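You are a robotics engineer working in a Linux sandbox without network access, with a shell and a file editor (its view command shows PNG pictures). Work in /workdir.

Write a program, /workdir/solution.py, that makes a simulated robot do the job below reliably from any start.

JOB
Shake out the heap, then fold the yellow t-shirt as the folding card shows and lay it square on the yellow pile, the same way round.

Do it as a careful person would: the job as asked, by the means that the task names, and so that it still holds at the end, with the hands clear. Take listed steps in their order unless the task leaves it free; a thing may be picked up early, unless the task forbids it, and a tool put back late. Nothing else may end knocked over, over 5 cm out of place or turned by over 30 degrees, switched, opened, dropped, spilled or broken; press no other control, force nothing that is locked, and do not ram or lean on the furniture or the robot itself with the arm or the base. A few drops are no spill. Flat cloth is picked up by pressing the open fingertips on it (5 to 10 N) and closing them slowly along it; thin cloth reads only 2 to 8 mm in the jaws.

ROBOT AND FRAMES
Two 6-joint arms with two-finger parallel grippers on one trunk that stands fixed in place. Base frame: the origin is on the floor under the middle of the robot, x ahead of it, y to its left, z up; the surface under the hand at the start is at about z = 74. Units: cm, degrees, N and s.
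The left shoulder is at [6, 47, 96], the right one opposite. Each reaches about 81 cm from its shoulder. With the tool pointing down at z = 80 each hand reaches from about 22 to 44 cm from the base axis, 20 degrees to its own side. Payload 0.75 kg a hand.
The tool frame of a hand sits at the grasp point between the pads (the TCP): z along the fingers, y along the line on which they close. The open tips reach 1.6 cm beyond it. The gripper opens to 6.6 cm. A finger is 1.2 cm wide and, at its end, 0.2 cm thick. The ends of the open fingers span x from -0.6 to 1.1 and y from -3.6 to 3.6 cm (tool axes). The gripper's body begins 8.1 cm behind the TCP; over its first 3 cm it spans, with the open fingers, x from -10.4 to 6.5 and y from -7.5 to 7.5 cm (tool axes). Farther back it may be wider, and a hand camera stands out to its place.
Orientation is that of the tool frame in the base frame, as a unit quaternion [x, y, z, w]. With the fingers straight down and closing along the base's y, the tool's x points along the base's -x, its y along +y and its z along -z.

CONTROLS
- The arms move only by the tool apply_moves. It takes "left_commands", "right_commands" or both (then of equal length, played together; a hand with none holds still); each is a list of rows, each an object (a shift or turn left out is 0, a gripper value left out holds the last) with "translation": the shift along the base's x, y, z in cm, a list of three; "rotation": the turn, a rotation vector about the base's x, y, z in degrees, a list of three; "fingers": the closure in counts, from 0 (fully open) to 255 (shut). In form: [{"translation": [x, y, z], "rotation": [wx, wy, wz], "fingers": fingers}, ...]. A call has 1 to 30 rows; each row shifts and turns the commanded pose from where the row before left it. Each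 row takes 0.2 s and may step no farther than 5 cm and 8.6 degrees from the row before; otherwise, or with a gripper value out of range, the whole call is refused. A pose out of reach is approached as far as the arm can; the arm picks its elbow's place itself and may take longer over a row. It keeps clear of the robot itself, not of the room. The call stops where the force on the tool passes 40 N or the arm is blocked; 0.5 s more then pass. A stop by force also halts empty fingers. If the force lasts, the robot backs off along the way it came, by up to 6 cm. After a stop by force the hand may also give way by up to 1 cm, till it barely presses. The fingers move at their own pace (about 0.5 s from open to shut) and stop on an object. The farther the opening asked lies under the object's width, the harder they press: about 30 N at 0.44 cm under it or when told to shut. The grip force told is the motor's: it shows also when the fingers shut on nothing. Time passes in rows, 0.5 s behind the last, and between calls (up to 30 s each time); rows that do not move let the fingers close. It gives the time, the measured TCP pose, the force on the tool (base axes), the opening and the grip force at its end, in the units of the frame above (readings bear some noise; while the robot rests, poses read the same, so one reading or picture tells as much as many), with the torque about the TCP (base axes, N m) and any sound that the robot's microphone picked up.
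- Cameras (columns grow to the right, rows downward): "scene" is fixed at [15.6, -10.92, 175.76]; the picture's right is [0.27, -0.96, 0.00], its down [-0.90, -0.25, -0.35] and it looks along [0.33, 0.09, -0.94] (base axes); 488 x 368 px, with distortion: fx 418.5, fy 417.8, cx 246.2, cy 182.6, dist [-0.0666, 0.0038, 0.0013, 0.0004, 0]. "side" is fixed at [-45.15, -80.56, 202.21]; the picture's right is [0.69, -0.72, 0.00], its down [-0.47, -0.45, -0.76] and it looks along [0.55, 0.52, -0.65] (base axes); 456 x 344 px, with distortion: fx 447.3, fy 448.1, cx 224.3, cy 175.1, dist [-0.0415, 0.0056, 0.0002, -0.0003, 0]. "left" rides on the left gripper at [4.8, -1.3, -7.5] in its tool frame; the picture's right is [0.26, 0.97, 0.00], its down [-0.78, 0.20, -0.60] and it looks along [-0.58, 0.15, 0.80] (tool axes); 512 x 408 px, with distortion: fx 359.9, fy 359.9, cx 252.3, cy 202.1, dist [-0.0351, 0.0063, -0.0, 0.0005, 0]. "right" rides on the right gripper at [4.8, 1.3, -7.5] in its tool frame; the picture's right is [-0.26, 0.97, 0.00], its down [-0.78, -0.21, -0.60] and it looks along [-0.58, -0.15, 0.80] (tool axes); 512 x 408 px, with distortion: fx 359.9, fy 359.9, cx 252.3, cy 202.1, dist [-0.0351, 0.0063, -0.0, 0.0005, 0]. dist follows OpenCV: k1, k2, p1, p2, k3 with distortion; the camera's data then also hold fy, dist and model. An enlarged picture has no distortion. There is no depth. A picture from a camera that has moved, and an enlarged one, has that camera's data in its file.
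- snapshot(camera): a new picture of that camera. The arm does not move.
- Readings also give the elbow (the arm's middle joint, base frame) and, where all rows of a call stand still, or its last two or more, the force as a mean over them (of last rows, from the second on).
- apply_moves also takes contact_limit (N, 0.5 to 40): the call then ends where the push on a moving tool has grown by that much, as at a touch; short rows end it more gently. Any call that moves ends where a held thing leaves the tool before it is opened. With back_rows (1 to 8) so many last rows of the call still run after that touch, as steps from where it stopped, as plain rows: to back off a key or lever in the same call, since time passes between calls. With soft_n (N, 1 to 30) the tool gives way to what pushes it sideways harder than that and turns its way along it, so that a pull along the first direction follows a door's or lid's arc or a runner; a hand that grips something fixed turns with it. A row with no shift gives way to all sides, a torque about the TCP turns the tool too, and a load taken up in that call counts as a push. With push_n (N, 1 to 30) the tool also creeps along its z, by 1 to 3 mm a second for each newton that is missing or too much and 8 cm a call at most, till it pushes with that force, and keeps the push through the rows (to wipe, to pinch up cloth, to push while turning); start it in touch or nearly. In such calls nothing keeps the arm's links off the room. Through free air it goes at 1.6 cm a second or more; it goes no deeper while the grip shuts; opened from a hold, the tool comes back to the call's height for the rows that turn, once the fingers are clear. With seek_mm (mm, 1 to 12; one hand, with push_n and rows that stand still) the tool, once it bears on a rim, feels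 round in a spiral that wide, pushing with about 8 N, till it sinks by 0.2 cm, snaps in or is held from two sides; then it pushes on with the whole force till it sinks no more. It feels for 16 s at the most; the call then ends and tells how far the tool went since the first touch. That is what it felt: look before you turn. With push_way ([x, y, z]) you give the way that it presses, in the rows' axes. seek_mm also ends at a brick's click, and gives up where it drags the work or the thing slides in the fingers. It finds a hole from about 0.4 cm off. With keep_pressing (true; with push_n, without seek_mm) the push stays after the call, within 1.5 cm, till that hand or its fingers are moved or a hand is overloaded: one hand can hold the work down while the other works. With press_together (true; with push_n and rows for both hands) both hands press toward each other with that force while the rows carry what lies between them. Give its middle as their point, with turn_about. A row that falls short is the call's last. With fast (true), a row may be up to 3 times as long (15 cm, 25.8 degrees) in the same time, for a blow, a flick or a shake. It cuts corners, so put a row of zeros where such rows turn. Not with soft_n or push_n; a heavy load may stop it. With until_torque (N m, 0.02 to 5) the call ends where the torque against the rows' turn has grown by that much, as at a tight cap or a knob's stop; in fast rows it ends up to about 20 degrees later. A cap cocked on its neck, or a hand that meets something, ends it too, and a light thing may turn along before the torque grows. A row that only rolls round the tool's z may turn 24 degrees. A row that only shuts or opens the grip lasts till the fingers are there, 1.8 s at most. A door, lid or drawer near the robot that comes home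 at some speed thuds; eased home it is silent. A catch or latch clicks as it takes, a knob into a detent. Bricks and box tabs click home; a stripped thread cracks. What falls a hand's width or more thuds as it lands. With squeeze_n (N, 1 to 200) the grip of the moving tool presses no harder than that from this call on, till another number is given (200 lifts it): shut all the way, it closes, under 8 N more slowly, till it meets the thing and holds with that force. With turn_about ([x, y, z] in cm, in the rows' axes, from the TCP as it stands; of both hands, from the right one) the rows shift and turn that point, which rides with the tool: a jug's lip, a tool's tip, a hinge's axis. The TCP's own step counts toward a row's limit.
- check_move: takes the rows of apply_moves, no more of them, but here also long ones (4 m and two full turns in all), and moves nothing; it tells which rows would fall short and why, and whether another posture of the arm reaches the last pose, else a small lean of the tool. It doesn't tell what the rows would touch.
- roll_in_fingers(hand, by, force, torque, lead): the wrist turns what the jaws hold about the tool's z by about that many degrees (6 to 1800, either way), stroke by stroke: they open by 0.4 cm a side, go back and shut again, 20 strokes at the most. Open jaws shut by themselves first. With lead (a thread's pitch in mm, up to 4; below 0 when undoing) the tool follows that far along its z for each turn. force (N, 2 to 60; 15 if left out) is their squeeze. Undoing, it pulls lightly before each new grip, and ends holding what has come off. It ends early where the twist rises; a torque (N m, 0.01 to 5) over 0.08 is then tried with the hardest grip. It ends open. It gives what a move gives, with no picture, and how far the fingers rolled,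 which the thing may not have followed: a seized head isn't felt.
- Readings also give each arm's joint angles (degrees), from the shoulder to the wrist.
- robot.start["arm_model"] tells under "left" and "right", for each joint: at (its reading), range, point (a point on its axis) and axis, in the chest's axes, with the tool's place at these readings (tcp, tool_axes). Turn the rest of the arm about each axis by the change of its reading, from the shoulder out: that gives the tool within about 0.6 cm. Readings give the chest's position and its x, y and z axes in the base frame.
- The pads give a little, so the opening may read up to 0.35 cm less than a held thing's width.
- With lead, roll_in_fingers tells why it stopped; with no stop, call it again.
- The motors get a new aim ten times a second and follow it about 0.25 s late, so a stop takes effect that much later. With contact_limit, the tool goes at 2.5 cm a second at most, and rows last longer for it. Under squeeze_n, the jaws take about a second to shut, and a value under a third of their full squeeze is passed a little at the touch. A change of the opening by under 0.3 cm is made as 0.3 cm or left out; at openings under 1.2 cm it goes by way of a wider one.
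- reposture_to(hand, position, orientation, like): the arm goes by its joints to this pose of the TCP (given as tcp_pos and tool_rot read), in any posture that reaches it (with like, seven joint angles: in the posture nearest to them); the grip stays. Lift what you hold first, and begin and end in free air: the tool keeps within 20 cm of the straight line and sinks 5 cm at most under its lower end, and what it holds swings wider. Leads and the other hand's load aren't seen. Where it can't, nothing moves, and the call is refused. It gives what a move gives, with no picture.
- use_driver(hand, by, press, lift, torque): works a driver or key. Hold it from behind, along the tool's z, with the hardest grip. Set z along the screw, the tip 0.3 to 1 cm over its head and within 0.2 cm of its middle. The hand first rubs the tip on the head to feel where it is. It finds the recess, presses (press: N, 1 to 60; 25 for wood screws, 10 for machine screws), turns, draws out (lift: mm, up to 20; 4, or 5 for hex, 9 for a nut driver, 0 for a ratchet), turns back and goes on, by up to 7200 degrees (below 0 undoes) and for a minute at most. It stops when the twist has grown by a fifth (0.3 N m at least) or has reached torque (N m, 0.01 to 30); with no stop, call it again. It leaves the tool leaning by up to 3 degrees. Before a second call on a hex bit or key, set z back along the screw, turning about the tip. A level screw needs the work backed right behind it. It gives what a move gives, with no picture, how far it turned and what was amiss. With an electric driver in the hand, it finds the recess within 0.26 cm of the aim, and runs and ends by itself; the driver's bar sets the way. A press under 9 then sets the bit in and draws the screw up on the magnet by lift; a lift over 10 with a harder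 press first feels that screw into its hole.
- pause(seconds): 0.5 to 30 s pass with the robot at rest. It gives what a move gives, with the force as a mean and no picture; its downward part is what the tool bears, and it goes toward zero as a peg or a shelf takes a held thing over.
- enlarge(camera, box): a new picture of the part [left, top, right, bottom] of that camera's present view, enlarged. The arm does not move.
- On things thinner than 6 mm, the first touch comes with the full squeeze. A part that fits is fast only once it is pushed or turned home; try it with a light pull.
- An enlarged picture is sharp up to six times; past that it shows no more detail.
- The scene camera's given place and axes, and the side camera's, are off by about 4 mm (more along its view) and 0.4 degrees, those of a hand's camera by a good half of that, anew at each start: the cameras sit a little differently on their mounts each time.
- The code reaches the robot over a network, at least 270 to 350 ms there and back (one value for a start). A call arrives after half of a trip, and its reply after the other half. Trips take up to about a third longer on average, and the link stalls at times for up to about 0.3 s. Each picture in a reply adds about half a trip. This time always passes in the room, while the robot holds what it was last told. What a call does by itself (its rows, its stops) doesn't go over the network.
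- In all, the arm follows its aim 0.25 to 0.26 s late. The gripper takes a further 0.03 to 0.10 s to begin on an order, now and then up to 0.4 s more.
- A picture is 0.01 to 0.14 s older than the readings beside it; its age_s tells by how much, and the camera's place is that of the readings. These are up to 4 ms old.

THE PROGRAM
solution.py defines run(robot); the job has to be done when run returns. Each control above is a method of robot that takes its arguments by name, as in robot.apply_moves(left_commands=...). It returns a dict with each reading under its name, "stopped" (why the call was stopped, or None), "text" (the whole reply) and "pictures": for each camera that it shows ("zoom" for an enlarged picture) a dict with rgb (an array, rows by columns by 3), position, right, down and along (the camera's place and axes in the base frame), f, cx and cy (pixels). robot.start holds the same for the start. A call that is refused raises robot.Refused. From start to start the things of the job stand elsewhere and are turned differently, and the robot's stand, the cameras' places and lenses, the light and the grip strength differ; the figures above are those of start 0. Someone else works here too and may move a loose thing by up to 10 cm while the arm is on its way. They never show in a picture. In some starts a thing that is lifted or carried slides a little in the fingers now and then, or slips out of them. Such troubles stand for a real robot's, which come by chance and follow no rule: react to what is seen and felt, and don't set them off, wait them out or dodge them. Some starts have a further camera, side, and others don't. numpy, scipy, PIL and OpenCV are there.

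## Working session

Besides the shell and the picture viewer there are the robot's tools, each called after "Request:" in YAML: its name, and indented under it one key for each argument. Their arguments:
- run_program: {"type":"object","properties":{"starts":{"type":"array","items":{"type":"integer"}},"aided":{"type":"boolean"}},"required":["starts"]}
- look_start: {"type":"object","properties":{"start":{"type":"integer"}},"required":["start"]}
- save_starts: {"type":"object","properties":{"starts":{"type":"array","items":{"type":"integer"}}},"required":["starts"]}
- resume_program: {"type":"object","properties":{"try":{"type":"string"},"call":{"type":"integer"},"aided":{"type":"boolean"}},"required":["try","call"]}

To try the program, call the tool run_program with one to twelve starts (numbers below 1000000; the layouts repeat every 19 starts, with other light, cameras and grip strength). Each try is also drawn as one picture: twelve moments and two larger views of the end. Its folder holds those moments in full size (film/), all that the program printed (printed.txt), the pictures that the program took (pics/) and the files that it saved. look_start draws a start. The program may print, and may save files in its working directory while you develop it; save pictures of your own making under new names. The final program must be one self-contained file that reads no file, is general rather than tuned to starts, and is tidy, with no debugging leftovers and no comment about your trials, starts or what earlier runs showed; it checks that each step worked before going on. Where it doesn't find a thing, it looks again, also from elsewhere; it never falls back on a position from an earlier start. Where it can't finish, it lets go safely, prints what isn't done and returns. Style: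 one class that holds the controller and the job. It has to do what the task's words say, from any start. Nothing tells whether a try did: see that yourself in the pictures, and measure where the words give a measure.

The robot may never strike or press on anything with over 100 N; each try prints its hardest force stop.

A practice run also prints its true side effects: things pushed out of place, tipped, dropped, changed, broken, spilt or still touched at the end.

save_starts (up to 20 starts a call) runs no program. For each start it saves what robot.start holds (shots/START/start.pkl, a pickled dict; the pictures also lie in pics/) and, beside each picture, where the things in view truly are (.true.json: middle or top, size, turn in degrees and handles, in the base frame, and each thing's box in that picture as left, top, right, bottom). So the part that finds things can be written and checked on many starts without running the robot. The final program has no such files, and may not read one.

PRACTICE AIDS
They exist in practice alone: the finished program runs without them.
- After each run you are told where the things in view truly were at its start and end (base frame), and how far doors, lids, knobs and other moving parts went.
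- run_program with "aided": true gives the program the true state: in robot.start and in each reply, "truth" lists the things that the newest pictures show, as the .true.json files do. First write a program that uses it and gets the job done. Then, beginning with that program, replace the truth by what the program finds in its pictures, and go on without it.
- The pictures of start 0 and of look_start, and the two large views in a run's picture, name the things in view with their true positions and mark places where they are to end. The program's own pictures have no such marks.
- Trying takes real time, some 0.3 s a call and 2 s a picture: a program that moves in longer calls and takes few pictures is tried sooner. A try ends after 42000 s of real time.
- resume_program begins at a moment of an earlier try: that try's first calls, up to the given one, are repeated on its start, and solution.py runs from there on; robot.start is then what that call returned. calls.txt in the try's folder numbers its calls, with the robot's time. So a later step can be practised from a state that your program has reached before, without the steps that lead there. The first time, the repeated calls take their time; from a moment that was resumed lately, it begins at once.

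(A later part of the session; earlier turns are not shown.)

```bash
cd /workdir && ls -la solution.py src dev/*_v8.py && wc -l solution.py src/*.py && diff <(cat dev/a_base_v8.py dev/b_job_v8.py) <(cat src/a_base.py src/b_job.py)
```

```text
-rw-r--r-- 1 agent agent 26036 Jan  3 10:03 dev/a_base_v8.py
-rw-r--r-- 1 agent agent 60030 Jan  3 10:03 dev/b_job_v8.py
-rw-r--r-- 1 agent agent 86066 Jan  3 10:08 solution.py

src:
total 96
drwxr-xr-x  2 agent agent  4096 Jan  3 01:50 .
drwxr-xr-x 10 agent agent  4096 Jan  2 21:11 ..
-rw-r--r--  1 agent agent 26532 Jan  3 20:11 a_base.py
-rw-r--r--  1 agent agent 60900 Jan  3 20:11 b_job.py
  1643 solution.py
   576 src/a_base.py
  1087 src/b_job.py
  3306 total
343a344,350
> def cloth_threshold(excess, steepness):
>     """How much yellower than the table cloth has to be: it pales where a camera looks along it into the light."""
>     strongest = ndimage.maximum_filter(ndimage.gaussian_filter(excess, 3), 12 * PIXELS)
>     lowered = np.clip(np.maximum(0.32 * steepness - 0.07, 0.32 * strongest), 0.085, 0.19)
>     return np.where(strongest > 0.21, lowered, 0.19)
> 
> 
347,348c354,355
<     pixels = project(picture, points).astype(np.float32)
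<     ahead = unit(points - picture['position']) @ picture['along'] > 0.6
---
>     pixels, rays = project(picture, points).astype(np.float32), unit(points - picture['position'])
>     ahead = rays @ picture['along'] > 0.6
356,357c363,365
<     tinted = warm & (green > 30) & (excess > np.clip(0.0033 * (white - green), 0.035, 0.19))
<     wood = warm & (green > 45) & (excess > -0.13) & (tint > 0.14)
---
>     enough = cloth_threshold(excess * (warm & (green > 30)), -rays[..., 2])
>     tinted = warm & (green > 30) & (excess > np.clip(0.0033 * (white - green), 0.035, enough))
>     wood = warm & (green > 45) & ((excess > -0.13) & (tint > 0.14) | (tint > 0.22))
880,882c888,890
<         """Pinches near a corner, with both fingertips level on the cloth."""
<         depth, leans = depth_in(self.shirt) - deeper, np.arange(-10, 47, 2.0)
<         spots = GRID[(norm(GRID - corner) < 5.5 + 2 * deeper) & (depth >= 1.2) & (GRID[..., 0] > self.edge + 1.2)][::2]
---
>         """Pinches near a corner, with both fingertips level on the cloth and over the table."""
>         depth, leans = np.minimum(depth_in(self.shirt), GRID[..., 0] - self.edge) - deeper, np.arange(-10, 47, 2.0)
>         spots = GRID[(norm(GRID - corner) < 5.5 + 2 * deeper) & (depth >= 1.2)][::2]
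985,986c993,994
<         """Take the corner that a function finds in the shirt's outline."""
<         self.take(lambda deeper: {hand: self.nearest_grips(hand, find(self.shirt), deeper)}, force=6)
---
>         """Take the corner that a function finds in the shirt's outline; the last try reaches well inside it."""
>         self.take(lambda deeper: {hand: self.nearest_grips(hand, find(self.shirt), 4 * deeper ** 2)}, force=6)
1205c1213
<         if fits and 33 < norm(spots[0] - spots[1]) < 50:
---
>         if fits and 23 + seam[flat, 1] < norm(spots[0] - spots[1]) < 50:
1317c1325
<         middle, hem_middle = self.middle_at(-2, 7), self.middle_at(-33, -28)
---
>         middle, hem_middle, collar = self.middle_at(-2, 7), self.middle_at(-33, -28), self.ends()[1]
1330c1338,1339
<         self.move({hand: self.aim[hand] + self.lag(hand) * (1, 1, 0, 0, 0, 0) for hand in HANDS})
---
>         further = np.r_[self.hem_lacks(middle, collar) * axes(self.frame[2])[1], 0, 0, 0, 0]
>         self.move({hand: self.aim[hand] + further + self.lag(hand) * (1, 1, 0, 0, 0, 0) for hand in HANDS}, speed=2)
1335c1344
<         expect(abs(width - 20.6) < 1.9 and abs(collar - fold - 24.9) < 1.7, 'the hem did not fold to the right size')
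---
>         expect(abs(width - 20.6) < 1.9 and abs(collar - fold - 24.6) < 1.6, 'the hem did not fold to the right size')
1337a1347,1354
>     def hem_lacks(self, middle, collar):
>         """How much further the hem has to be carried, going by where the fold has come to lie."""
>         self.look()
>         u, v = local(self.rim, self.frame).T
>         surplus = collar - v - 2 * FOLDED_HALF[1]
>         on_fold = (abs(u - middle) < 8) & (abs(surplus) < 3.5)
>         return np.clip(1.6 * np.median(surplus[on_fold]), 0, 2.2) if on_fold.sum() > 4 * PIXELS else 0
> 
1501d1517
<         expect(min(map(self.width, HANDS)) > 0.32, 'some layers slipped from the fingers')
1505c1521
<         hang, miss = packet.hang, np.zeros(2)
---
>         hang, miss, least = packet.hang, np.zeros(2), 0.32
1513a1530,1532
>             widths = np.array([self.width(hand) for hand in HANDS])
>             expect((widths > least).all(), 'some layers slipped from the fingers')
>             least = 0.78 * widths
1516,1517c1535,1536
<             offset = self.offset_on_pile(self.print_on_pile())
<             if (abs(offset) < (0.7, 0.9)).all() or not tries_left:
---
>             offset = self.offset_on_pile(self.print_on_pile(), packet.length)
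>             if (abs(offset) < (1.05, 1.0)).all() or not tries_left:
1532c1551
<         self.check_stack()
---
>         self.check_stack(length)
1551c1570
<     def offset_on_pile(self, spot):
---
>     def offset_on_pile(self, spot, length):
1553c1572
<         offset = np.zeros(2) if spot is None else spot - PRINT_SPOT
---
>         offset = np.zeros(2) if spot is None else spot - PRINT_SPOT - (0, length / 2 - FOLDED_HALF[1])
1562c1581
<     def check_stack(self):
---
>     def check_stack(self, length):
1564a1584
>         aside, too_far = self.offset_on_pile(spot, length)
1566c1586
<         square = not shrink(beside & ~self.view.doubtful, 0.4).any() and abs(self.offset_on_pile(spot)[0]) < 1.4
---
>         square = not shrink(beside & ~self.view.doubtful, 0.4).any() and abs(aside) < 1.4
1568c1588
<         expect(spot is not None and (abs(spot - PRINT_SPOT) < (2.0, 1.7)).all(),
---
>         expect(spot is not None and abs(spot[0] - PRINT_SPOT[0]) < 2 and abs(too_far) < 1.7,
```

```bash
cd /workdir && cat dev/build.sh && cat dev/wrap.py && cat dev/v5.py && sed -n 1,200p dev/mock2.py
```

```text
#!/bin/bash
cd /workdir && cat src/a_base.py src/b_job.py dev/wrap.py dev/$1.py > solution.py && python -m py_compile solution.py && echo built $1


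# ================================================================ development only
import re, copy, os, time, pickle, traceback, functools
class TimeUp(Exception): pass
LOG = open('log.txt', 'w', buffering=1)
def say(*a): print(*a, file=LOG)
CLEAR = 'mock' in os.getcwd()
_expect = expect
def expect(condition, complaint):
    if not condition: say('!! EXPECT', complaint)
    if not (SOFT and any(w in complaint for w in SOFT)): _expect(condition, complaint)
def print(*a, file=None):
    import builtins
    builtins.print(*(a if file else ('!!', *a)), file=LOG)
    if not file: builtins.print(*a)
def r1(v): return np.round(np.asarray(v, float), 1).tolist()

class Dev(ShirtFolder):
    def __init__(self, robot):
        self.t0, self.n, self.nv, self.phase, self.T, self.looks = time.time(), 0, 0, 'start', None, []
        self.states, self.memo = {}, {}
        self.cams = {c: dict({k: v for k, v in p.items() if k != 'rgb'}, shape=p['rgb'].shape) for c, p in robot.start['pictures'].items() if c in ('scene', 'side')}
        robot.start['pictures'].setdefault('scene', dict(position=[15, -11, 176]))
        super().__init__(robot)
    def call(self, control, **kw):
        if time.time() - self.t0 > WALL: raise TimeUp()
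        r = super().call(control, **kw); self.n += 1
        if control not in ('snapshot', 'enlarge') and self.phase != 'calibrate':
            n = len(kw.get('left_commands') or kw.get('right_commands') or [])
            say(f"[{self.n}] {self.phase} {n}r{' push' if 'push_n' in kw else ''} wall {time.time()-self.t0:.0f} t {r['time_s']}", r['stopped'] or '', ' | '.join(l for l in r['text'].splitlines() if l.strip() and not re.match(r'(time_s|left_|right_|chest)', l))[:300] if not r['stopped'] else '')
            if CLEAR and len(self.held) == 2: say('      clear', round(clearance(*(bulk(h, self.reading(h)) for h in HANDS)), 1))
            for h in HANDS:
                if h + '_commands' in kw:
                    say('    ', h[0], r1(self.where(h)), 'err', r1((self.reading(h) - self.sent[h])[:3]), 'F', r[h + '_contact_force'], 'w', r[h + '_gripper_width'], 'q', np.round(r[h + '_joint angles']).astype(int).tolist())
        for t in r.get('truth') or []:
            if t['name'] == 'yellow t-shirt': self.T = t
        if r.get('truth'): self.truth = r['truth']
        self.keep()
        return r
    KEEP = ('errors', 'aim', 'sent', 'held', 'edge', 'right_limit', 'frame', 'pile', 'pile_was', 'pile_top', 'print_spot', 'side_shift', 'cams', 'T', 'memo')
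    def keep(self):
        self.states[self.n] = copy.deepcopy({k: getattr(self, k, None) for k in self.KEEP})
        if self.free is not None: self.states['free'] = np.packbits(self.free)
        pickle.dump(self.states, open('states.pkl', 'wb'))
    def load(self, folder, n):
        all_ = pickle.load(open(f'/workdir/runs/{folder}/states.pkl', 'rb'))
        self.__dict__.update(all_[n]); self.n = n; self.free = np.unpackbits(all_['free']).reshape(GRID_SHAPE) > 0
        self.obstacles = GRID[grow(shrink(~self.free, 1.0), 1.0) & (GRID[..., 0] > self.edge + 4)]
        if CLEAR:
            for h in HANDS:
                R = orientation(self.sent[h]); self.robot.r[h + '_tcp_pos'] = (self.sent[h][:3] - FINGERTIP * R.apply(UP)).tolist(); self.robot.r[h + '_tool_rot'] = R.as_quat().tolist()
            self.state = self.robot.r
        self.scene = dict(self.cams['scene'], rgb=np.zeros(self.cams['scene']['shape'], np.uint8))
    def hand_pic(self, tag, hand):
        cv2.imwrite(f'z_{tag}_{hand}.png', self.snapshot(hand)['rgb'][:, :, ::-1])
    def look(self, *others):
        super().look(*others)
        self.nv += 1; self.lookname = f'v{self.nv:02d}_{self.phase}'
        if self.T: say('  look', self.lookname, self.n, 'T', self.T['own_corners'], 'neck', self.T['neck'], 'open', self.T['lies_open'], 'top', self.T['top_z'], 'pile', None if self.pile is None else r1(self.pile))
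        else: say('  look', self.lookname, self.n, 'pile', None if self.pile is None else r1(self.pile))
        self.looks.append(dict(name=self.lookname, call=self.n, T=self.T, truth=getattr(self, 'truth', None), rim=self.rim.astype(np.float32), frame=None if self.frame is None else self.frame.copy(), pile=self.pile, held={h: self.where(h) for h in self.held}, grips=[],
                               pic={k: v for k, v in self.scene.items() if k != 'rgb'}))
        cv2.imwrite(self.lookname + '.png', self.scene['rgb'][:, :, ::-1])
        if len(self.pictures) > 1: cv2.imwrite('s' + self.lookname + '.png', self.pictures[1]['rgb'][:, :, ::-1])
        self.dump(); self.keep()
    def dump(self): pickle.dump(self.looks, open('looks.pkl', 'wb'))
    flips, MINFLIPS = 0, 0
    def choose_frame(self):
        r = super().choose_frame(); say('  plan', r1(self.frame), r1(r)); return r
    def spread_out(self): self.flips = 0; super().spread_out()
    def fit_frame(self, beyond):
        ok = super().fit_frame(beyond)
        if beyond > 0: return ok
        own = local(self.rim, self.frame); misfit = cKDTree(traced(OUTLINE)).query(own[own[:, 0] > beyond])[0]
        self.flips += 1; self.looks[-1]['frame'] = self.frame.copy(); self.dump()
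        say('  ready', ok, 'flip', self.flips, 'area', int(self.shirt.sum() / 25), 'purple', r1((self.view.purple & shrink(self.shirt, 2)).sum() / 25), 'misfit', r1(np.r_[np.percentile(misfit, [50, 80, 92, 100]), sample(depth_in(self.shirt), place([HEM_CORNER, SLEEVE_TIP], self.frame))]), r1(self.frame), 'truth', r1(local(self.T['own_corners'], self.frame)) if self.T else '')
        return ok
    def swing_round(self, packet):
        try: super().swing_round(packet)
        finally:
            if self.held: self.note('hang')
    def offset_on_pile(self, spot):
        if self.held: self.note('laid')
        o = super().offset_on_pile(spot); say('  offset', r1(o)); return o
    def stroke(self, start, end):
        if start[0] == 0: self.note('stack')
        super().stroke(start, end)
    def check_stack(self):
        pile_closeup('brush')(self); self.say_print()
        super().check_stack()
    def say_print(self):
        own = local(GRID[largest(self.pile_view(self.pictures).purple & (norm(GRID - self.pile[:2]) < 15))], self.pile)
        say('  print', r1(len(own) / 25), r1(own.mean(0)) if len(own) else None)
    def print_on_pile(self):
        s = super().print_on_pile(); say('  spot', s is not None and r1(s), 'corners', r1(local(self.T['corners'], self.pile)) if self.T else ''); return s
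    def find_free_table(self): super().find_free_table(); say('  side shift', self.side_shift, 'right', self.right_limit)
    def side_line(self, side):
        e = super().side_line(side); say('  line', side, r1(e[0]), r1(e[1]), {h: r1(local(self.where(h), self.frame)) for h in self.held}); return e
    def ends(self):
        e = super().ends(); say('  ends', r1(e), 'sides', r1([self.side_at(s, e[0] + 3, e[1] - 4) for s in (-1, 1)])); return e
    def note(self, tag):
        if tag == 'stack': pile_closeup('stack')(self); self.say_print(); return
        p = np.mean([self.where(h)[:3] for h in self.held], 0)
        if tag == 'down': say('  down gap', r1(self.gap()), {h: r1(local(self.where(h), self.frame)) for h in HANDS}, 'frame', r1(self.frame), 'misfit', r1(self.misfit[0]))
        elif tag == 'hung': self.closeup(f'hung{self.n}', p[:2], 32, p[2] - 20, ('side',)); self.look(); say('  hung', {h: r1(self.where(h)[:3]) for h in HANDS}, self.T and self.T['own_corners'])
        else:
            say('  at', tag, {h: r1(np.r_[local(self.where(h), self.pile), self.where(h)[2]]) for h in HANDS}, [self.width(h) for h in HANDS])
            self.closeup(f'{tag}{self.n}', p[:2] if tag == 'hang' else self.pile, 22, p[2] - 10 if tag == 'hang' else PILE_TOP, ('scene', 'side'))
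    def draw_strip(self, hem, collar):
        h = super().draw_strip(hem, collar); say('  drawn', r1(hem), r1(collar), 'height', r1(h), 'frame', r1(self.frame)); return h
    def pinch(self, grips, *a):
        say('  pinch', {h: r1(g.pose) for h, g in grips.items()}, [r1(g.opening) for g in grips.values()]); self.looks[-1]['grips'] += [(g.pose + g.opening / 2 * g.sweep, g.opening) for g in grips.values()]; self.dump()
        super().pinch(grips, *a)
        say('  widths', [self.width(h) for h in grips], {h: r1(self.where(h)[:2] - g.pose[:2]) for h, g in grips.items()}, 'gap', r1(self.gap()))
    def calibrate(self):
        super().calibrate(); say('  errors', r1(np.degrees(self.errors[:10])), r1(self.errors[10:13]), r1(np.degrees(self.errors[13:])), 'edge', self.edge, 'right', self.right_limit)
    def pusher(self, *a):
        p = super().pusher(*a)
        if p: say('  push', r1(a), p[0], r1(p[1][0]))
        return p
    def closeup(self, tag, centre, half=20, z=TABLE, cams=('scene',)):
        for cam in cams:
            if cam not in self.cams: continue
            ref = self.cams[cam]
            uv = project(ref, [at(np.asarray(centre)[:2] + (i * half, j * half), z) for i, j in ((1, 0), (-1, 0), (0, 1), (0, -1))]); H, W = ref['shape'][:2]
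            lo = np.clip(uv.min(0), 0, [W - 8, H - 8]); hi = np.clip(uv.max(0), lo + 8, [W, H])
            p = self.call('enlarge', camera=cam, box=[int(lo[0]), int(lo[1]), int(hi[0]), int(hi[1])])['pictures']['zoom']
            cv2.imwrite(f'z_{tag}_{cam}.png', p['rgb'][:, :, ::-1]); pickle.dump({k: v for k, v in p.items() if k != 'rgb'}, open(f'z_{tag}_{cam}.pkl', 'wb'))

def phase(name):
    inner = getattr(Dev, name)
    @functools.wraps(inner)
    def wrapped(self, *a, **k):
        outer, self.phase = self.phase, name
        say('==', name, 'call', self.n, 'wall', round(time.time() - self.t0), 't', self.state['time_s'])
        try:
            result = inner(self, *a, **k)
            if name in AFTER: AFTER[name](self)
            return result
        finally: self.phase = outer
    setattr(Dev, name, wrapped)
def shirt_closeup(tag, half): return lambda s: s.closeup(f'{tag}{s.n}', GRID[s.shirt].mean(0), half, cams=('scene',))
def pile_closeup(tag): return lambda s: (s.closeup(f'{tag}{s.n}', s.pile, 20, PILE_TOP, ('scene', 'side')), s.look(), say('  TRUTH', [{k: t[k] for k in t if k != 'box'} for t in getattr(s, 'truth', None) or [] if 'yellow' in t['name']]))
AFTER = {'lay_face_down': shirt_closeup('near', 28), 'fold_far_side': shirt_closeup('far', 28), 'fold_hem': shirt_closeup('hem', 20)}
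_find_sleeve = find_sleeve
def find_sleeve(shirt, *a):
    t = time.process_time(); s = _find_sleeve(shirt, *a); say('  sleeve', s and (r1(s.tip), s.side, s.collar), round(time.process_time() - t, 2)); return s
for _n in ('survey', 'calibrate', 'shake_out', 'take_side', 'take_first_corner', 'hang_and_trail', 'hang_and_drape', 'spread_out', 'turn_over', 'lay_face_down', 'fold_far_side', 'make_room', 'fold_hem', 'fetch_pile', 'stack', 'return_pile', 'clear_pile', 'lay_aside'):
    phase(_n)

def run(robot):
    start = int(os.getcwd().split('start')[-1]) if 'start' in os.getcwd() else 0
    d = Dev(robot); var = variant(start); d.__dict__.update(var); say('variant', var)
    try: main(d)
    except TimeUp: say('!! TIME UP')
    except RuntimeError as e: say('!! FAILED', e)
    except Exception: say('!! ' + traceback.format_exc())
    say('== end', 'call', d.n, 'wall', round(time.time() - d.t0), 't', d.state['time_s'])

WALL = 7800
SOFT = ()
def variant(start): return {}
def main(d):
    if not d.succeeds(d.survey): return
    for attempt in range(MOST_ATTEMPTS):
        say('## attempt', attempt)
        if d.succeeds(d.attempt):
            d.succeeds(d.return_pile); say('## DONE', 'wall', round(time.time() - d.t0), 'pile off', r1(pile_distance(d.pile_was[0], d.pile)) if d.pile_was else 0)
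            pile_closeup('end')(d)
            return
"""Dry run with drawn cloth: catches plain errors in the motion code."""
import sys,os,pickle,numpy as np,cv2
sys.path.insert(0,'/workdir/dev'); from mock import Mock; from geo import load_pic
k=int(sys.argv[1]); d=f'/workdir/tmp/mock/start{k}'; os.makedirs(d,exist_ok=True); os.chdir(d)
sys.path.insert(0,'/workdir'); import solution as S
class M(Mock):
    def __init__(s,k):
        super().__init__(k); import glob; p=[p for p in sorted(glob.glob('/workdir/runs/04[123]_start*')) if int(p.split('start')[-1])%19==k%19][-1]; s.base=dict(pickle.load(open(p+'/looks.pkl','rb'))[0]['pic'],rgb=cv2.imread(p+'/v01_survey.png')[:,:,::-1].copy()); s.r['text']=''; s.r['stopped']=None
    def snapshot(s,camera): return {'pictures':{camera:s.base if camera=='scene' else s.start['pictures'][camera]},'stopped':None,'text':''}
m=M(k)
def fill(poly):
    im=np.zeros(S.GRID_SHAPE,np.uint8); cv2.fillPoly(im,[S.to_cell(poly).round().astype(np.int32)],1); return im>0
look0=S.ShirtFolder.look; st={'far':0,'hem':0}
def look(f,*o):
    keep=f.pile; look0(f,*o); ph=f.phase; poly=None
    if keep is not None: f.pile=keep
    if ph=='hang_and_trail':
        r=f.where('right')[:2]; poly=r+np.array([(5,0),(8,30),(0,48),(-8,30),(-5,0)])
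    elif ph=='hang_and_drape':
        l=f.where('left')[:2]; poly=l+(S.OUTLINE-(19,-28))@S.axes(312)
    elif ph in('spread_out','shake_out'): poly=S.place(S.OUTLINE,f.frame)
    elif ph=='turn_over': poly=S.place(np.maximum(S.OUTLINE,(-10.1,-99)),f.frame); f.view.purple[:]=False
    elif ph=='fold_far_side': poly=S.place(np.clip(S.OUTLINE,(-10.1,-99),(10.1,99)),f.frame)
    elif ph=='fold_hem':
        if f.held and f.aim['left'][2]>84: poly=S.place(np.clip(S.OUTLINE,(-10.1,-20),(10.1,99))-(0,-13-S.place((0,10.5),f.frame)[1]),f.frame)
        else: poly=S.place(np.clip(S.OUTLINE,(-10.1,-12),(10.1,99)),f.frame)
    elif ph in("clear_pile","make_room",'fetch_pile','return_pile','stack','smooth'): f.shirt,f.rim=st['shirt']
    if poly is not None: f.shirt=fill(poly); f.rim=S.GRID[S.border(f.shirt)]; st['shirt']=f.shirt,f.rim
S.ShirtFolder.look=look
S.ShirtFolder.width=lambda f,h: max(f.state[h+'_gripper_width'],.6)
S.SOFT=('does not lie square','smooth and face'); S.MOST_ATTEMPTS=2; S.run(m)
```

```bash
cd /workdir && sed -n 1,520p src/b_job.py
```

```text
class ShirtFolder:
    """The controller and the job."""

    def __init__(self, robot):
        self.robot, self.state = robot, robot.start
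        self.scene = robot.start['pictures']['scene']
        self.errors = np.zeros(len(ERROR_SIZES))
        self.aim, self.sent, self.held = {}, {}, set()
        self.view = self.shirt = self.rim = None
        self.free = self.obstacles = self.edge = self.right_limit = None
        self.frame = self.pile = None
        self.bare = np.zeros(GRID_SHAPE, bool)
        self.pictures, self.side_shift = [], np.zeros(3)
        self.pile_top, self.print_spot, self.pile_was = PILE_TOP, PRINT_SPOT, []
        for hand in HANDS:
            self.resync(hand)

    # ------------------------------------------------------------ moving

    def call(self, control, **arguments):
        reply = getattr(self.robot, control)(**arguments)
        if 'left_tcp_pos' in reply:
            self.state = reply
        return reply

    def reading(self, hand):
        rotation = Rotation.from_quat(self.state[hand + '_tool_rot'])
        direction = rotation.apply(UP)
        tip, lean = self.state[hand + '_tcp_pos'] + FINGERTIP * direction, lean_of(direction)
        twist = bearing((swing(lean).inv() * rotation).apply([-1, 0, 0]))
        return np.r_[tip, lean, outward(hand, tip) + wrap(twist - outward(hand, tip))]

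    def width(self, hand):
        return self.state[hand + '_gripper_width']

    def error(self, hand, pose):
        """What a pose that the motors read lacks, to be the pose that the scene camera sees."""
        direction = swing(pose[3:5]).apply(-UP)
        shift, turn = error_terms(hand, pose[:3], direction, self.scene['position'])
        turned = Rotation.from_rotvec(turn @ self.errors).apply(direction)
        return np.r_[shift @ self.errors, 0, lean_of(turned) - pose[3:5], 0]

    def where(self, hand):
        return self.reading(hand) + self.error(hand, self.reading(hand))

    def for_motors(self, hand, pose):
        return within_reach(hand, pose - self.error(hand, within_reach(hand, pose)))

    def resync(self, hand):
        self.sent[hand], self.aim[hand] = self.reading(hand), self.where(hand)

    def lag(self, hand):
        """How far the soft arm trails its command."""
        return np.r_[np.clip(self.sent[hand] - self.reading(hand), -2.2, 2.2)[:3], 0, 0, 0]

    def gap(self):
        return norm((self.where('left') - self.where('right'))[:3])

    def raised(self, hands, height):
        return {hand: self.aim[hand] + height * RISE for hand in hands}

    def carrying(self, hand, point, lean=(0, 0), twist=None):
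        """A pose at point, twisted as asked or as now, as far as that is easy on the wrist."""
        twist = self.aim[hand][5] if twist is None else twist
        return np.r_[point, lean, np.clip(twist, outward(hand, point) - 150, outward(hand, point) + 150)]

    def rows(self, leg, hands, speed):
        """Rows for one leg: it may name poses for hands, an opening and a least number of rows."""
        routes = {hand: np.vstack([self.aim[hand], leg.get(hand, self.aim[hand])]) for hand in hands}
        count = max(len(route) + int(norm(np.diff(route * (3, 3, 3, 1, 1, 1), axis=0)).sum() / 6)
                    for route in routes.values())
        paths = {hand: np.array([self.sent[hand]] + [self.for_motors(hand, pose) if hand in leg else self.sent[hand]
                                                     for pose in resampled(route, np.linspace(0, 1, count)[1:])])
                 for hand, route in routes.items()}
        steps = np.diff(list(paths.values()), axis=1)
        turns = (norm(steps[..., 3:5]) + abs(steps[..., 5])) / (21 if speed > PLAIN_SPEED else 7.5)
        effort = np.r_[0, np.cumsum(np.maximum(norm(steps[..., :3]) / speed, turns).max(0) + 1e-6)]
        marks = np.linspace(0, effort[-1], 1 + max(int(np.ceil(effort[-1])), leg.get('rows', 1)))
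        rows = {}
        for hand in hands:
            poses = resampled(paths[hand], marks, effort)
            turned = Rotation.concatenate([orientation(pose) for pose in poses])
            shifts = np.diff(poses[:, :3] - FINGERTIP * turned.apply(UP), axis=0)
            rotations = (turned[1:] * turned[:-1].inv()).as_rotvec(degrees=True)
            rows[hand] = [{'translation': shift.tolist(), 'rotation': rotation.tolist()}
                          for shift, rotation in zip(shifts, rotations)]
            if 'opening' in leg:
                opening = leg['opening'][hand] if isinstance(leg['opening'], dict) else leg['opening']
                rows[hand][0]['fingers'] = round(255 * (1 - opening / FULL_OPENING))
            self.aim[hand], self.sent[hand] = routes[hand][-1], poses[-1]
        return rows

    def move(self, *legs, speed=PLAIN_SPEED, leeway=4.5, **options):
        """Play legs one after another; speed is in cm a row. Raises if stopped or if a grip is lost."""
        hands = [hand for hand in HANDS if any(hand in leg for leg in legs)]
        parts = [self.rows(leg, hands, leg.get('speed', speed)) for leg in legs]
        rows = {hand + '_commands': [row for part in parts for row in part[hand]] for hand in hands}
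        if max(leg.get('speed', speed) for leg in legs) > PLAIN_SPEED:
            options['fast'] = True
        for first in range(0, len(rows[hands[0] + '_commands']), 30):
            self.call('apply_moves', **{name: some[first:first + 30] for name, some in rows.items()}, **options)
            if self.state['stopped']:
                break
        astray = [hand for hand in hands if norm((self.sent[hand] - self.reading(hand))[:3]) > leeway]
        for hand in hands if self.state['stopped'] else astray:
            self.resync(hand)
        emptied = {hand for hand in self.held if self.width(hand) < 0.02}
        self.held -= emptied
        expect(not emptied, 'the shirt slipped from the fingers')
        expect(not self.state['stopped'], f"a move was stopped ({self.state['stopped']})")
        expect(not astray, 'a hand did not get where it was sent')

    def reaches(self, hand, *poses):
        """Whether the robot would take a hand through these poses."""
        before = self.aim[hand], self.sent[hand]
        rows = [row for pose in poses for row in self.rows({hand: pose}, [hand], 14)[hand]]
        self.aim[hand], self.sent[hand] = before
        return 'fall short' not in self.robot.check_move(**{hand + '_commands': rows[:30]})['text']

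    def follow(self, stages, **options):
        """Take both hands through a list of poses for the two."""
        self.move({hand: [poses[hand] for poses in stages] for hand in HANDS}, **options)

    def park(self, *hands):
        hands = hands or HANDS
        self.move({hand: self.aim[hand] + max(88 - self.aim[hand][2], 0) * RISE for hand in hands},
                  {hand: np.r_[PARKED[hand], 0, 0, outward(hand, PARKED[hand])] for hand in hands}, speed=12, leeway=15)
        for hand in hands:
            if norm(self.lag(hand)) > 1.3:
                self.resync(hand)

    def press(self, force, down, *legs):
        """Press the fingertips down from the given poses, and keep them pressed through the legs."""
        self.move(down, {'rows': 4}, *legs, push_n=force, push_way=[0, 0, -1], squeeze_n=60)
        for hand in down:
            self.sent[hand][2] = self.aim[hand][2] = self.reading(hand)[2] - 0.6

    def let_go(self, *hands):
        """Open the hands, draw them back along their fingers and take them out of the view."""
        self.held -= set(hands)
        back = {hand: self.aim[hand] + np.r_[swing(self.aim[hand][3:5]).apply(5.5 * UP), 0, 0, 0] for hand in hands}
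        up = {hand: pose + 4 * RISE for hand, pose in back.items()}
        for _ in range(2):
            with suppress(RuntimeError):
                self.move({'opening': 3.2, 'rows': 2}, back, up, speed=3)
                break
        self.park(*hands)

    def smooth_and_let_go(self, *hands):
        """Open the fingers along the table, which undoes their pinch, and take the hands away."""
        self.held -= set(hands)
        self.press(3, {hand: self.aim[hand] + self.lag(hand) - 0.5 * RISE for hand in hands}, {'opening': 4.5})
        self.let_go(*hands)

    def shake(self, *hands):
        down, up = self.raised(hands, -12), self.raised(hands, 0)
        self.move(down, {}, up, {}, down, {}, up, {}, speed=14)

    # ------------------------------------------------------------ looking

    def snapshot(self, camera):
        return self.call('snapshot', camera=camera)['pictures'][camera]

    def look(self, *others):
        """Find the pile, the shirt, and the part of the shirt's rim that shows against the table.

        Other pictures fill in what the scene camera does not show.
        """
        self.scene = self.snapshot('scene')
        self.pictures = [self.scene, *others]
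        if 'side' in self.robot.start['pictures']:
            side = self.snapshot('side')
            self.pictures.insert(1, {**side, 'position': side['position'] + self.side_shift})
        if 'left' not in self.held and self.print_spot is not None:
            piles = (self.pile_in(pictures) for pictures in [self.pictures, *([other] for other in others)])
            self.pile = next((pile for pile in piles if pile is not None), self.pile)
        views = [top_view(picture) for picture in self.pictures]
        for picture, view in zip(self.pictures[1:], views[1:]):
            view.seen &= ~self.pile_cover(3, picture)
        self.view = view = merged(*views)
        view.wood |= view.doubtful & self.bare
        view.yellow &= ~view.wood
        cloth, cover = cloth_in(view), self.pile_cover(0.8)
        fingers = bool(self.held) & (view.green < 0.6 * ndimage.maximum_filter(view.green, 5 * PIXELS))
        hidden = grow(shrink(~cloth & (fingers | ~view.wood), 0.4), 1.2) | grow(cover, 0.6)
        self.shirt = grow(largest(shrink(cloth & ~cover, 0.6)), 1.0) & cloth & ~cover
        self.rim = GRID[border(self.shirt) & ~hidden]

    def pile_view(self, pictures):
        return merged(*(top_view(picture, self.pile_top) for picture in pictures))

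    def pile_in(self, pictures):
        return find_folded(self.pile_view(pictures), self.print_spot, self.pile)

    def pile_cover(self, margin, picture=None):
        """What the pile, with a margin round it, hides of the table."""
        camera, cover = np.array((picture or self.scene)['position']), np.zeros(GRID_SHAPE, bool)
        for z in (TABLE, self.pile_top) if self.pile is not None else ():
            spots = camera[:2] + (GRID - camera[:2]) * (camera[2] - z) / (camera[2] - TABLE)
            cover |= (abs(local(spots, self.pile)) < FOLDED_HALF + margin).all(-1)
        return cover

    def shirt_shows(self):
        return self.shirt.sum() > 100 * PIXELS ** 2

    def find_shirt(self):
        """Look until the shirt and the pile show; the last time also with the cameras of the free hands."""
        for hands in ((), (), sorted(set(HANDS) - self.held)):
            self.look(*(picture for hand in hands for picture in self.pictures_from(hand)))
            if self.pile is not None and self.shirt_shows():
                return
        raise RuntimeError(f"the {'yellow pile' if self.pile is None else 'shirt'} is not to be seen")

    def pictures_from(self, hand):
        """Pictures of the table on a hand's own side, taken with its camera."""
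        pictures = []
        for y in np.sign(SHOULDER[hand][1]) * np.array([12, 26, 40]):
            self.move({hand: np.r_[26, y, 104, 0, 0, 0], 'opening': FULL_OPENING}, {}, speed=10)
            picture, pose = dict(self.snapshot(hand)), self.reading(hand)
            error = self.error(hand, pose)
            turn = orientation(pose + error) * orientation(pose).inv()
            picture['position'] = pose[:3] + error[:3] + turn.apply(picture['position'] - pose[:3])
            pictures.append({**picture, **{axis: turn.apply(picture[axis]) for axis in ('right', 'down', 'along')}})
        self.park(hand)
        return pictures

    def survey(self):
        """Find the pile and the free part of the table, and learn where the hands truly are."""
        self.park()
        self.find_shirt()
        self.edge, turn = find_front_edge(self.pictures[:2], self.shirt)
        expect(abs(turn) < 28, 'the table does not lie in reach of both hands')
        self.line_up_side_camera()
        self.find_shirt()
        self.find_free_table()
        self.calibrate()

    def line_up_side_camera(self):
        """Line the side camera, if there is one, up with the scene camera by the print on the pile."""
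        piles = [self.pile_in([picture]) for picture in self.pictures[:2]]
        if 'side' in self.robot.start['pictures'] and all(pile is not None for pile in piles):
            self.side_shift = self.side_shift + at(place(PRINT_SPOT, piles[0]) - place(PRINT_SPOT, piles[1]), 0)

    def find_free_table(self):
        """Note what part of the table is free, and where that ends on the right."""
        self.free = self.view.wood | self.view.yellow | self.view.purple
        self.obstacles = GRID[grow(shrink(~self.free, 1.0), 1.0) & (GRID[..., 0] > self.edge + 4)]
        x, y = self.obstacles.T
        self.right_limit = y[(x < 54) & (y < min(-10, GRID[self.shirt][:, 1].min() - 2))].max(initial=-65)

    def far_limit(self, right, left):
        """Where the free table ends, ahead of the robot, between two values of y."""
        x, y = self.obstacles.T
        return x[(x > 52) & (y > right) & (y < left)].min(initial=90)

    def off_card(self, pose):
        """Whether a gripper stays clear of the card, which leans back from where the free table ends."""
        parts = pose[:3] + orientation(pose).apply([(0, 0, 0), (-11, 0, -11.5)])
        return all(x + 1.5 - 0.25 * (z - TABLE) < self.far_limit(y - 4, y + 4) for x, y, z in parts)

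    def pile_side(self):
        return self.pile[1] - half_spans(self.pile)[1] - 0.7

    def showing_poses(self, hand):
        """Varied poses in which the scene camera sees the fingertips from the side, over the table."""
        random, camera = np.random.default_rng(0), np.array(self.scene['position'])
        side = 1 if hand == 'left' else -1
        low, high = np.array([33, -15, 88]), np.array([min(52, self.far_limit(-20, 30) - 12), 32, 92])
        table = ndimage.binary_fill_holes(self.free) & (GRID[..., 0] > self.edge)
        backdrop = shrink(table & top_view(self.scene).seen, 3)
        for _ in range(6000):
            tip = random.uniform(low, high) * (1, side, 1)
            lean = random.uniform(15, 55) * heading(random.uniform(0, 360))
            pose = np.r_[tip, lean, outward(hand, tip) + random.uniform(-50, 50)]
            sight = orientation(pose).inv().apply(unit(camera - tip))
            if (abs(sight[1]) > 0.7 and -0.6 < sight[0] < 0.2 and arm_can(hand, tip, lean[None])[0]
                    and sample(backdrop, camera + (tip - camera) * (camera[2] - TABLE) / (camera[2] - tip[2])) > 0.5):
                yield pose

    def calibrate(self):
        """Fit the arms' errors to where the scene camera sees the fingertips."""
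        terms, measured = [], []
        for hand in HANDS:
            wanted = len(measured) + 2 * 11
            for pose in islice(self.showing_poses(hand), 25):
                self.move({hand: pose, 'opening': 0}, {}, speed=10)
                tip, rotation = self.reading(hand)[:3], orientation(self.reading(hand))
                pixels = project(self.scene, tip + 6 * np.array([(1, 0, 0), (-1, 0, 0), (0, 1, 0), (0, -1, 0)]))
                box = np.clip([pixels.min(0), pixels.max(0)], 0, self.scene['rgb'].shape[1::-1]).astype(int)
                picture = self.call('enlarge', camera='scene', box=box.ravel().tolist())['pictures']['zoom']
                seen = find_fingertips(picture, tip, rotation)
                if seen is not None:
                    terms.extend(error_terms(hand, tip, rotation.apply(UP), self.scene['position'])[0])
                    measured.extend(seen - tip[:2])
                if len(measured) == wanted:
                    break
            self.park(hand)
        if measured:
            self.errors = fit_errors(terms, measured)
        for hand in HANDS:
            self.aim[hand] = self.sent[hand] + self.error(hand, self.sent[hand])

    # ------------------------------------------------------------ gripping cloth

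    def grip(self, hand, cost, pose, opening, sweep=(0, 0)):
        return SimpleNamespace(cost=cost, pose=pose, bulk=bulk(hand, pose), opening=opening,
                               sweep=np.r_[sweep, 0, 0, 0, 0])

    def corner_grips(self, hand, corner, deeper=0.0, opening=3.5):
        """Pinches near a corner, with both fingertips level on the cloth and over the table."""
        depth, leans = np.minimum(depth_in(self.shirt), GRID[..., 0] - self.edge) - deeper, np.arange(-10, 47, 2.0)
        spots = GRID[(norm(GRID - corner) < 5.5 + 2 * deeper) & (depth >= 1.2)][::2]
        error = self.error(hand, within_reach(hand, np.r_[corner, TABLE, 0, 0, 0]))[:3]
        for turn in np.arange(-96, 101, 8.0):
            twist = outward(hand, corner) + turn
            jaw = heading(twist + 90) * opening / 2
            fit = spots[np.minimum(sample(depth, spots + jaw), sample(depth, spots - jaw)) >= 0.6]
            tips = np.column_stack([fit, np.full(len(fit), TABLE)])
            cost = norm(fit - corner)[:, None] + 0.02 * abs(leans) + 0.003 * abs(turn)
            cost[~arm_can(hand, tips[:, None] - error, leans[:, None] * heading(twist), 58.2)] = np.inf
            if np.isfinite(cost).any():
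                spot, lean = np.unravel_index(cost.argmin(), cost.shape)
                pose = np.r_[tips[spot], leans[lean] * heading(twist), twist]
                if off_deck(pose) > 1:
                    yield self.grip(hand, cost.min(), pose, opening)

    def edge_grips(self, hand, spot, outer, opening, tilt, leeway=(-30, 30), most_turn=115, sweeps=True):
        """Pinches in which one finger stays on a spot, while the other comes from the bearing outer.

        That one is lower by tilt, runs along the table and sweeps the cloth's edge up against the first.
        """
        tip, leans = at(spot, TABLE), np.arange(-26, 47, 2.0)
        true_tip = tip - self.error(hand, within_reach(hand, np.r_[tip, 0, 0, 0]))[:3]
        for turn in np.arange(-most_turn, most_turn + 1, 3.0):
            twist = outward(hand, spot) + turn
            askew = wrap(twist + 90 - outer, 180)
            way = heading(outer + askew)
            vectors = leans[:, None] * heading(twist) - tilt * way
            cost = (leans / 30) ** 2 + 0.001 * abs(turn) + (askew / 25) ** 2
            possible = np.flatnonzero(arm_can(hand, true_tip, vectors, 58.2) & (leeway[0] <= askew <= leeway[1])
                                      & arm_can(hand, true_tip + at(way * opening / 2, 0), vectors, 58.4))
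            for index in possible[cost[possible].argsort()][::3]:
                pose = np.r_[tip, vectors[index], twist]
                if min(off_deck(pose), off_deck(pose + np.r_[way * opening / 2, 0, 0, 0, 0])) > 1:
                    yield self.grip(hand, cost[index], pose, opening, way * sweeps)

    def nearest_grips(self, hand, corner, deeper=0.0):
        """Pinches at a corner, or else as near to it as the hand can get."""
        rim = GRID[border(self.shirt)][::15]
        for point in [corner, *rim[norm(rim - corner).argsort()]]:
            grips = list(self.corner_grips(hand, point, deeper))
            if self.choose({hand: grips}):
                return grips
        return []

    def choose(self, options):
        """The best of the hands' grips that keep the arms apart, or None."""
        holding = [bulk(hand, self.aim[hand]) for hand in self.held]
        for some in sorted(product(*options.values()), key=lambda some: sum(grip.cost for grip in some)):
            grips = dict(zip(options, some))
            landing = (bulk(hand, grip.pose + z * RISE) for hand, grip in grips.items() for z in (0, 4, 8))
            if ((len(some) < 2 or clearance(some[0].bulk, some[1].bulk) > 0.5)
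                    and all(clearance(arm, other) > 2.4 for other in holding for arm in landing)):
                return grips
        return None

    def pinch(self, grips, force, thickness):
        """Press the open fingertips on the cloth and close them along it."""
        def above(height):
            return {hand: grip.pose + grip.opening / 2 * grip.sweep + height * RISE for hand, grip in grips.items()}

        def stroke(share):
            openings = {hand: max(grip.opening * (1 - share), 1.3) * (share < 1) for hand, grip in grips.items()}
            return {'opening': openings,
                    **{hand: down[hand] - (min(share + 0.2, 1) * grip.opening / 2 + 0.08 * force) * grip.sweep
                       - 0.11 * share * grip.opening * RISE for hand, grip in grips.items()}}

        self.move({**above(12), 'opening': {hand: grip.opening for hand, grip in grips.items()}, 'speed': 12}, {},
                  {**above(1.8 + thickness), 'speed': 3.5})
        down = {hand: self.aim[hand] + self.lag(hand) - (1.2 + 0.7 * thickness) * RISE for hand in grips}
        sweeping = any(grip.sweep.any() for grip in grips.values())
        strokes = [{'rows': 3}, *map(stroke, (0.2, 0.45, 0.7, 1))] if sweeping else []
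        held = set(self.held)
        try:
            self.press(force, down, *strokes, {'opening': 0})
        except RuntimeError as trouble:
            expect(self.held == held, trouble)
            self.press(force / 2, self.raised(grips, 0), {'opening': 0})

    def take(self, options, force=7, thickness=0.3, least=(0.1, 0.1, 0.1)):
        """Pinch the cloth; a hand that catches too little smooths it and reaches further in.

        least gives, for each try, the width that the fingers have to read. Where they
        shut on nothing, glare no longer counts as cloth.
        """
        held_before = set(self.held)
        for deeper, width in zip((0, 0.4, 0.8), least):
            grips = self.choose({hand: some for hand, some in options(deeper).items() if hand not in self.held})
            expect(grips, 'a part of the shirt is out of reach')
            self.pinch(grips, force, thickness)
            self.held |= {hand for hand in grips if width < self.width(hand) < 2.2}
            missed = [hand for hand in grips if hand not in self.held]
            if not missed:
                return
            for hand in missed:
                self.bare |= (self.width(hand) < 0.05) & (norm(GRID - grips[hand].pose[:2]) < 8)
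            back = {hand: grips[hand].opening / 2 * grips[hand].sweep + 0.6 * RISE for hand in missed}
            self.move({hand: self.aim[hand] + back[hand] for hand in missed}, speed=1.5)
            self.smooth_and_let_go(*missed)
            if self.held == held_before:
                self.find_shirt()
        raise RuntimeError('the fingers did not catch the cloth')

    def take_corner(self, hand, find):
        """Take the corner that a function finds in the shirt's outline; the last try reaches well inside it."""
        self.take(lambda deeper: {hand: self.nearest_grips(hand, find(self.shirt), 4 * deeper ** 2)}, force=6)

    # ------------------------------------------------------------ shaking out

    def shake_out(self):
        """Spread the shirt out by one of its sides; if it was held by other corners, begin again at a sleeve."""
        first_corner = loose_corner
        for _ in range(3):
            self.take_first_corner(first_corner)
            self.take_side()
            self.spread_out()
            if not self.far_side() and far_part(self.shirt) == 'collar':
                self.take_corner('right', draped_sleeve)
                self.spread_out()
            if self.far_side():
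                self.let_go('left')
                self.find_shirt()
                return
            self.put_down('left')
            first_corner = draped_sleeve if self.shirt.sum() > OPEN_AREA else loose_corner
        raise RuntimeError('the shirt did not come to lie open')

    def take_side(self):
        """Go from corner to corner until the left hand holds one of the hem, and the right hand the sleeve above it."""
        for _ in range(3):
            self.hang_and_trail(65)
            self.make_room(self.hem_line() + 3)
            self.take_corner('left', trailing_corner)
            self.hang_and_drape()
            if hem_lies_free(self.edge + 27, self.shirt):
                self.put_down('left')
                self.take_corner('left', far_left_corner)
                self.hang_and_drape()
            elsewhere = norm(GRID - self.aim['right'][:2] - (3, 0)) > 13
            self.put_down('right')
            sleeve = find_sleeve(self.shirt, elsewhere)
            self.take_corner('right', partial(free_corner, elsewhere, self.edge + 15.5))
            if not sleeve or sleeve.side > 0:
                return
            self.put_down('left')
        raise RuntimeError('the hands did not get hold of a side of the shirt')

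    def put_down(self, hand):
        """Let go of a corner, clear of the table's edge."""
        self.move({hand: self.carrying(hand, at(self.aim[hand][:2] + (2 if hand == 'right' else 5, 0), TABLE + 2))})
        self.let_go(hand)
        self.find_shirt()

    def take_first_corner(self, find):
        """Take a corner with the right hand; the left one fetches it if it is too far for that."""
        self.find_shirt()
        corner = find(self.shirt)
        left, right = (min((norm(grip.pose[:2] - corner) for grip in self.nearest_grips(hand, corner)), default=99)
                       for hand in HANDS)
        if right <= max(left, 3.3):
            self.take_corner('right', find)
            return
        self.take_corner('left', find)
        self.lay_aside()
        self.find_shirt()
        self.take_corner('right', lambda shirt: furthest(GRID[shirt], (0, 1)))

    def lay_aside(self, height=115):
        """Lay what is held on the free part of the table, with the held part to the left, and let go."""
        hands, x = sorted(self.held), max(38, self.edge + 12)
        places = {'left': -6, 'right': -24} if len(hands) == 2 else {hands[0]: -14}

        def over(z, onward=0):
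            return {hand: self.carrying(hand, (x, places[hand] + onward, z)) for hand in hands}

        self.move({**self.raised(hands, 8), 'speed': 4}, over(height, 19), over(115), over(94),
                  {**over(TABLE + 2, min(self.pile_side() - 5, 3) - max(places.values())), 'speed': 4}, speed=7)
        self.let_go(*hands)

    def hang_and_trail(self, length):
        """Shake the shirt by one corner, then trail it over the table so that its lowest corner lies free.

        length is how far it hangs down at most; if it turns out to be much shorter, it is trailed once more.
        """
        x, first = max(40, self.edge + 14), min(self.pile_side() - 4, 10)
        last = max(first - length + 15, self.right_limit + 3)
        self.move({**self.raised(['right'], 8), 'speed': 4},
                  {'right': self.carrying('right', (41, -15, TABLE + length + 3))}, speed=10)
        self.shake('right')
        self.move({'right': self.carrying('right', (x, first, TABLE + length - 7)), 'speed': 7}, {},
                  {'right': self.carrying('right', (x, first, TABLE + length - 14))},
                  {'right': self.carrying('right', (x, last, TABLE + length - first + last))})
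        self.find_shirt()
        corner = trailing_corner(self.shirt)
        if norm(corner - SHOULDER['left'][:2]) > 68 and length > 45:
            self.hang_and_trail(max(length - max(first - 6 - corner[1], 8), 38))

    def hang_and_drape(self):
        """Shake the shirt by two opposite corners and drape it so that a third lies free."""
        gap = np.clip(self.gap() + 6, 30, 49.5)
        y = min(self.pile_side() - 3, max(8, self.right_limit + 55))

        def both(x, z, slack=0):
            return {'left': self.carrying('left', (x, y, z)), 'right': self.carrying('right', (x, y - gap + slack, z))}

        start = min(max(62, self.edge + 36), self.far_limit(y - gap + 10, y + 5) - 4)
        self.move({**self.raised(['left'], 6), 'speed': 3}, both(44, 100), both(46, 124), speed=8)
        self.shake(*HANDS)
```

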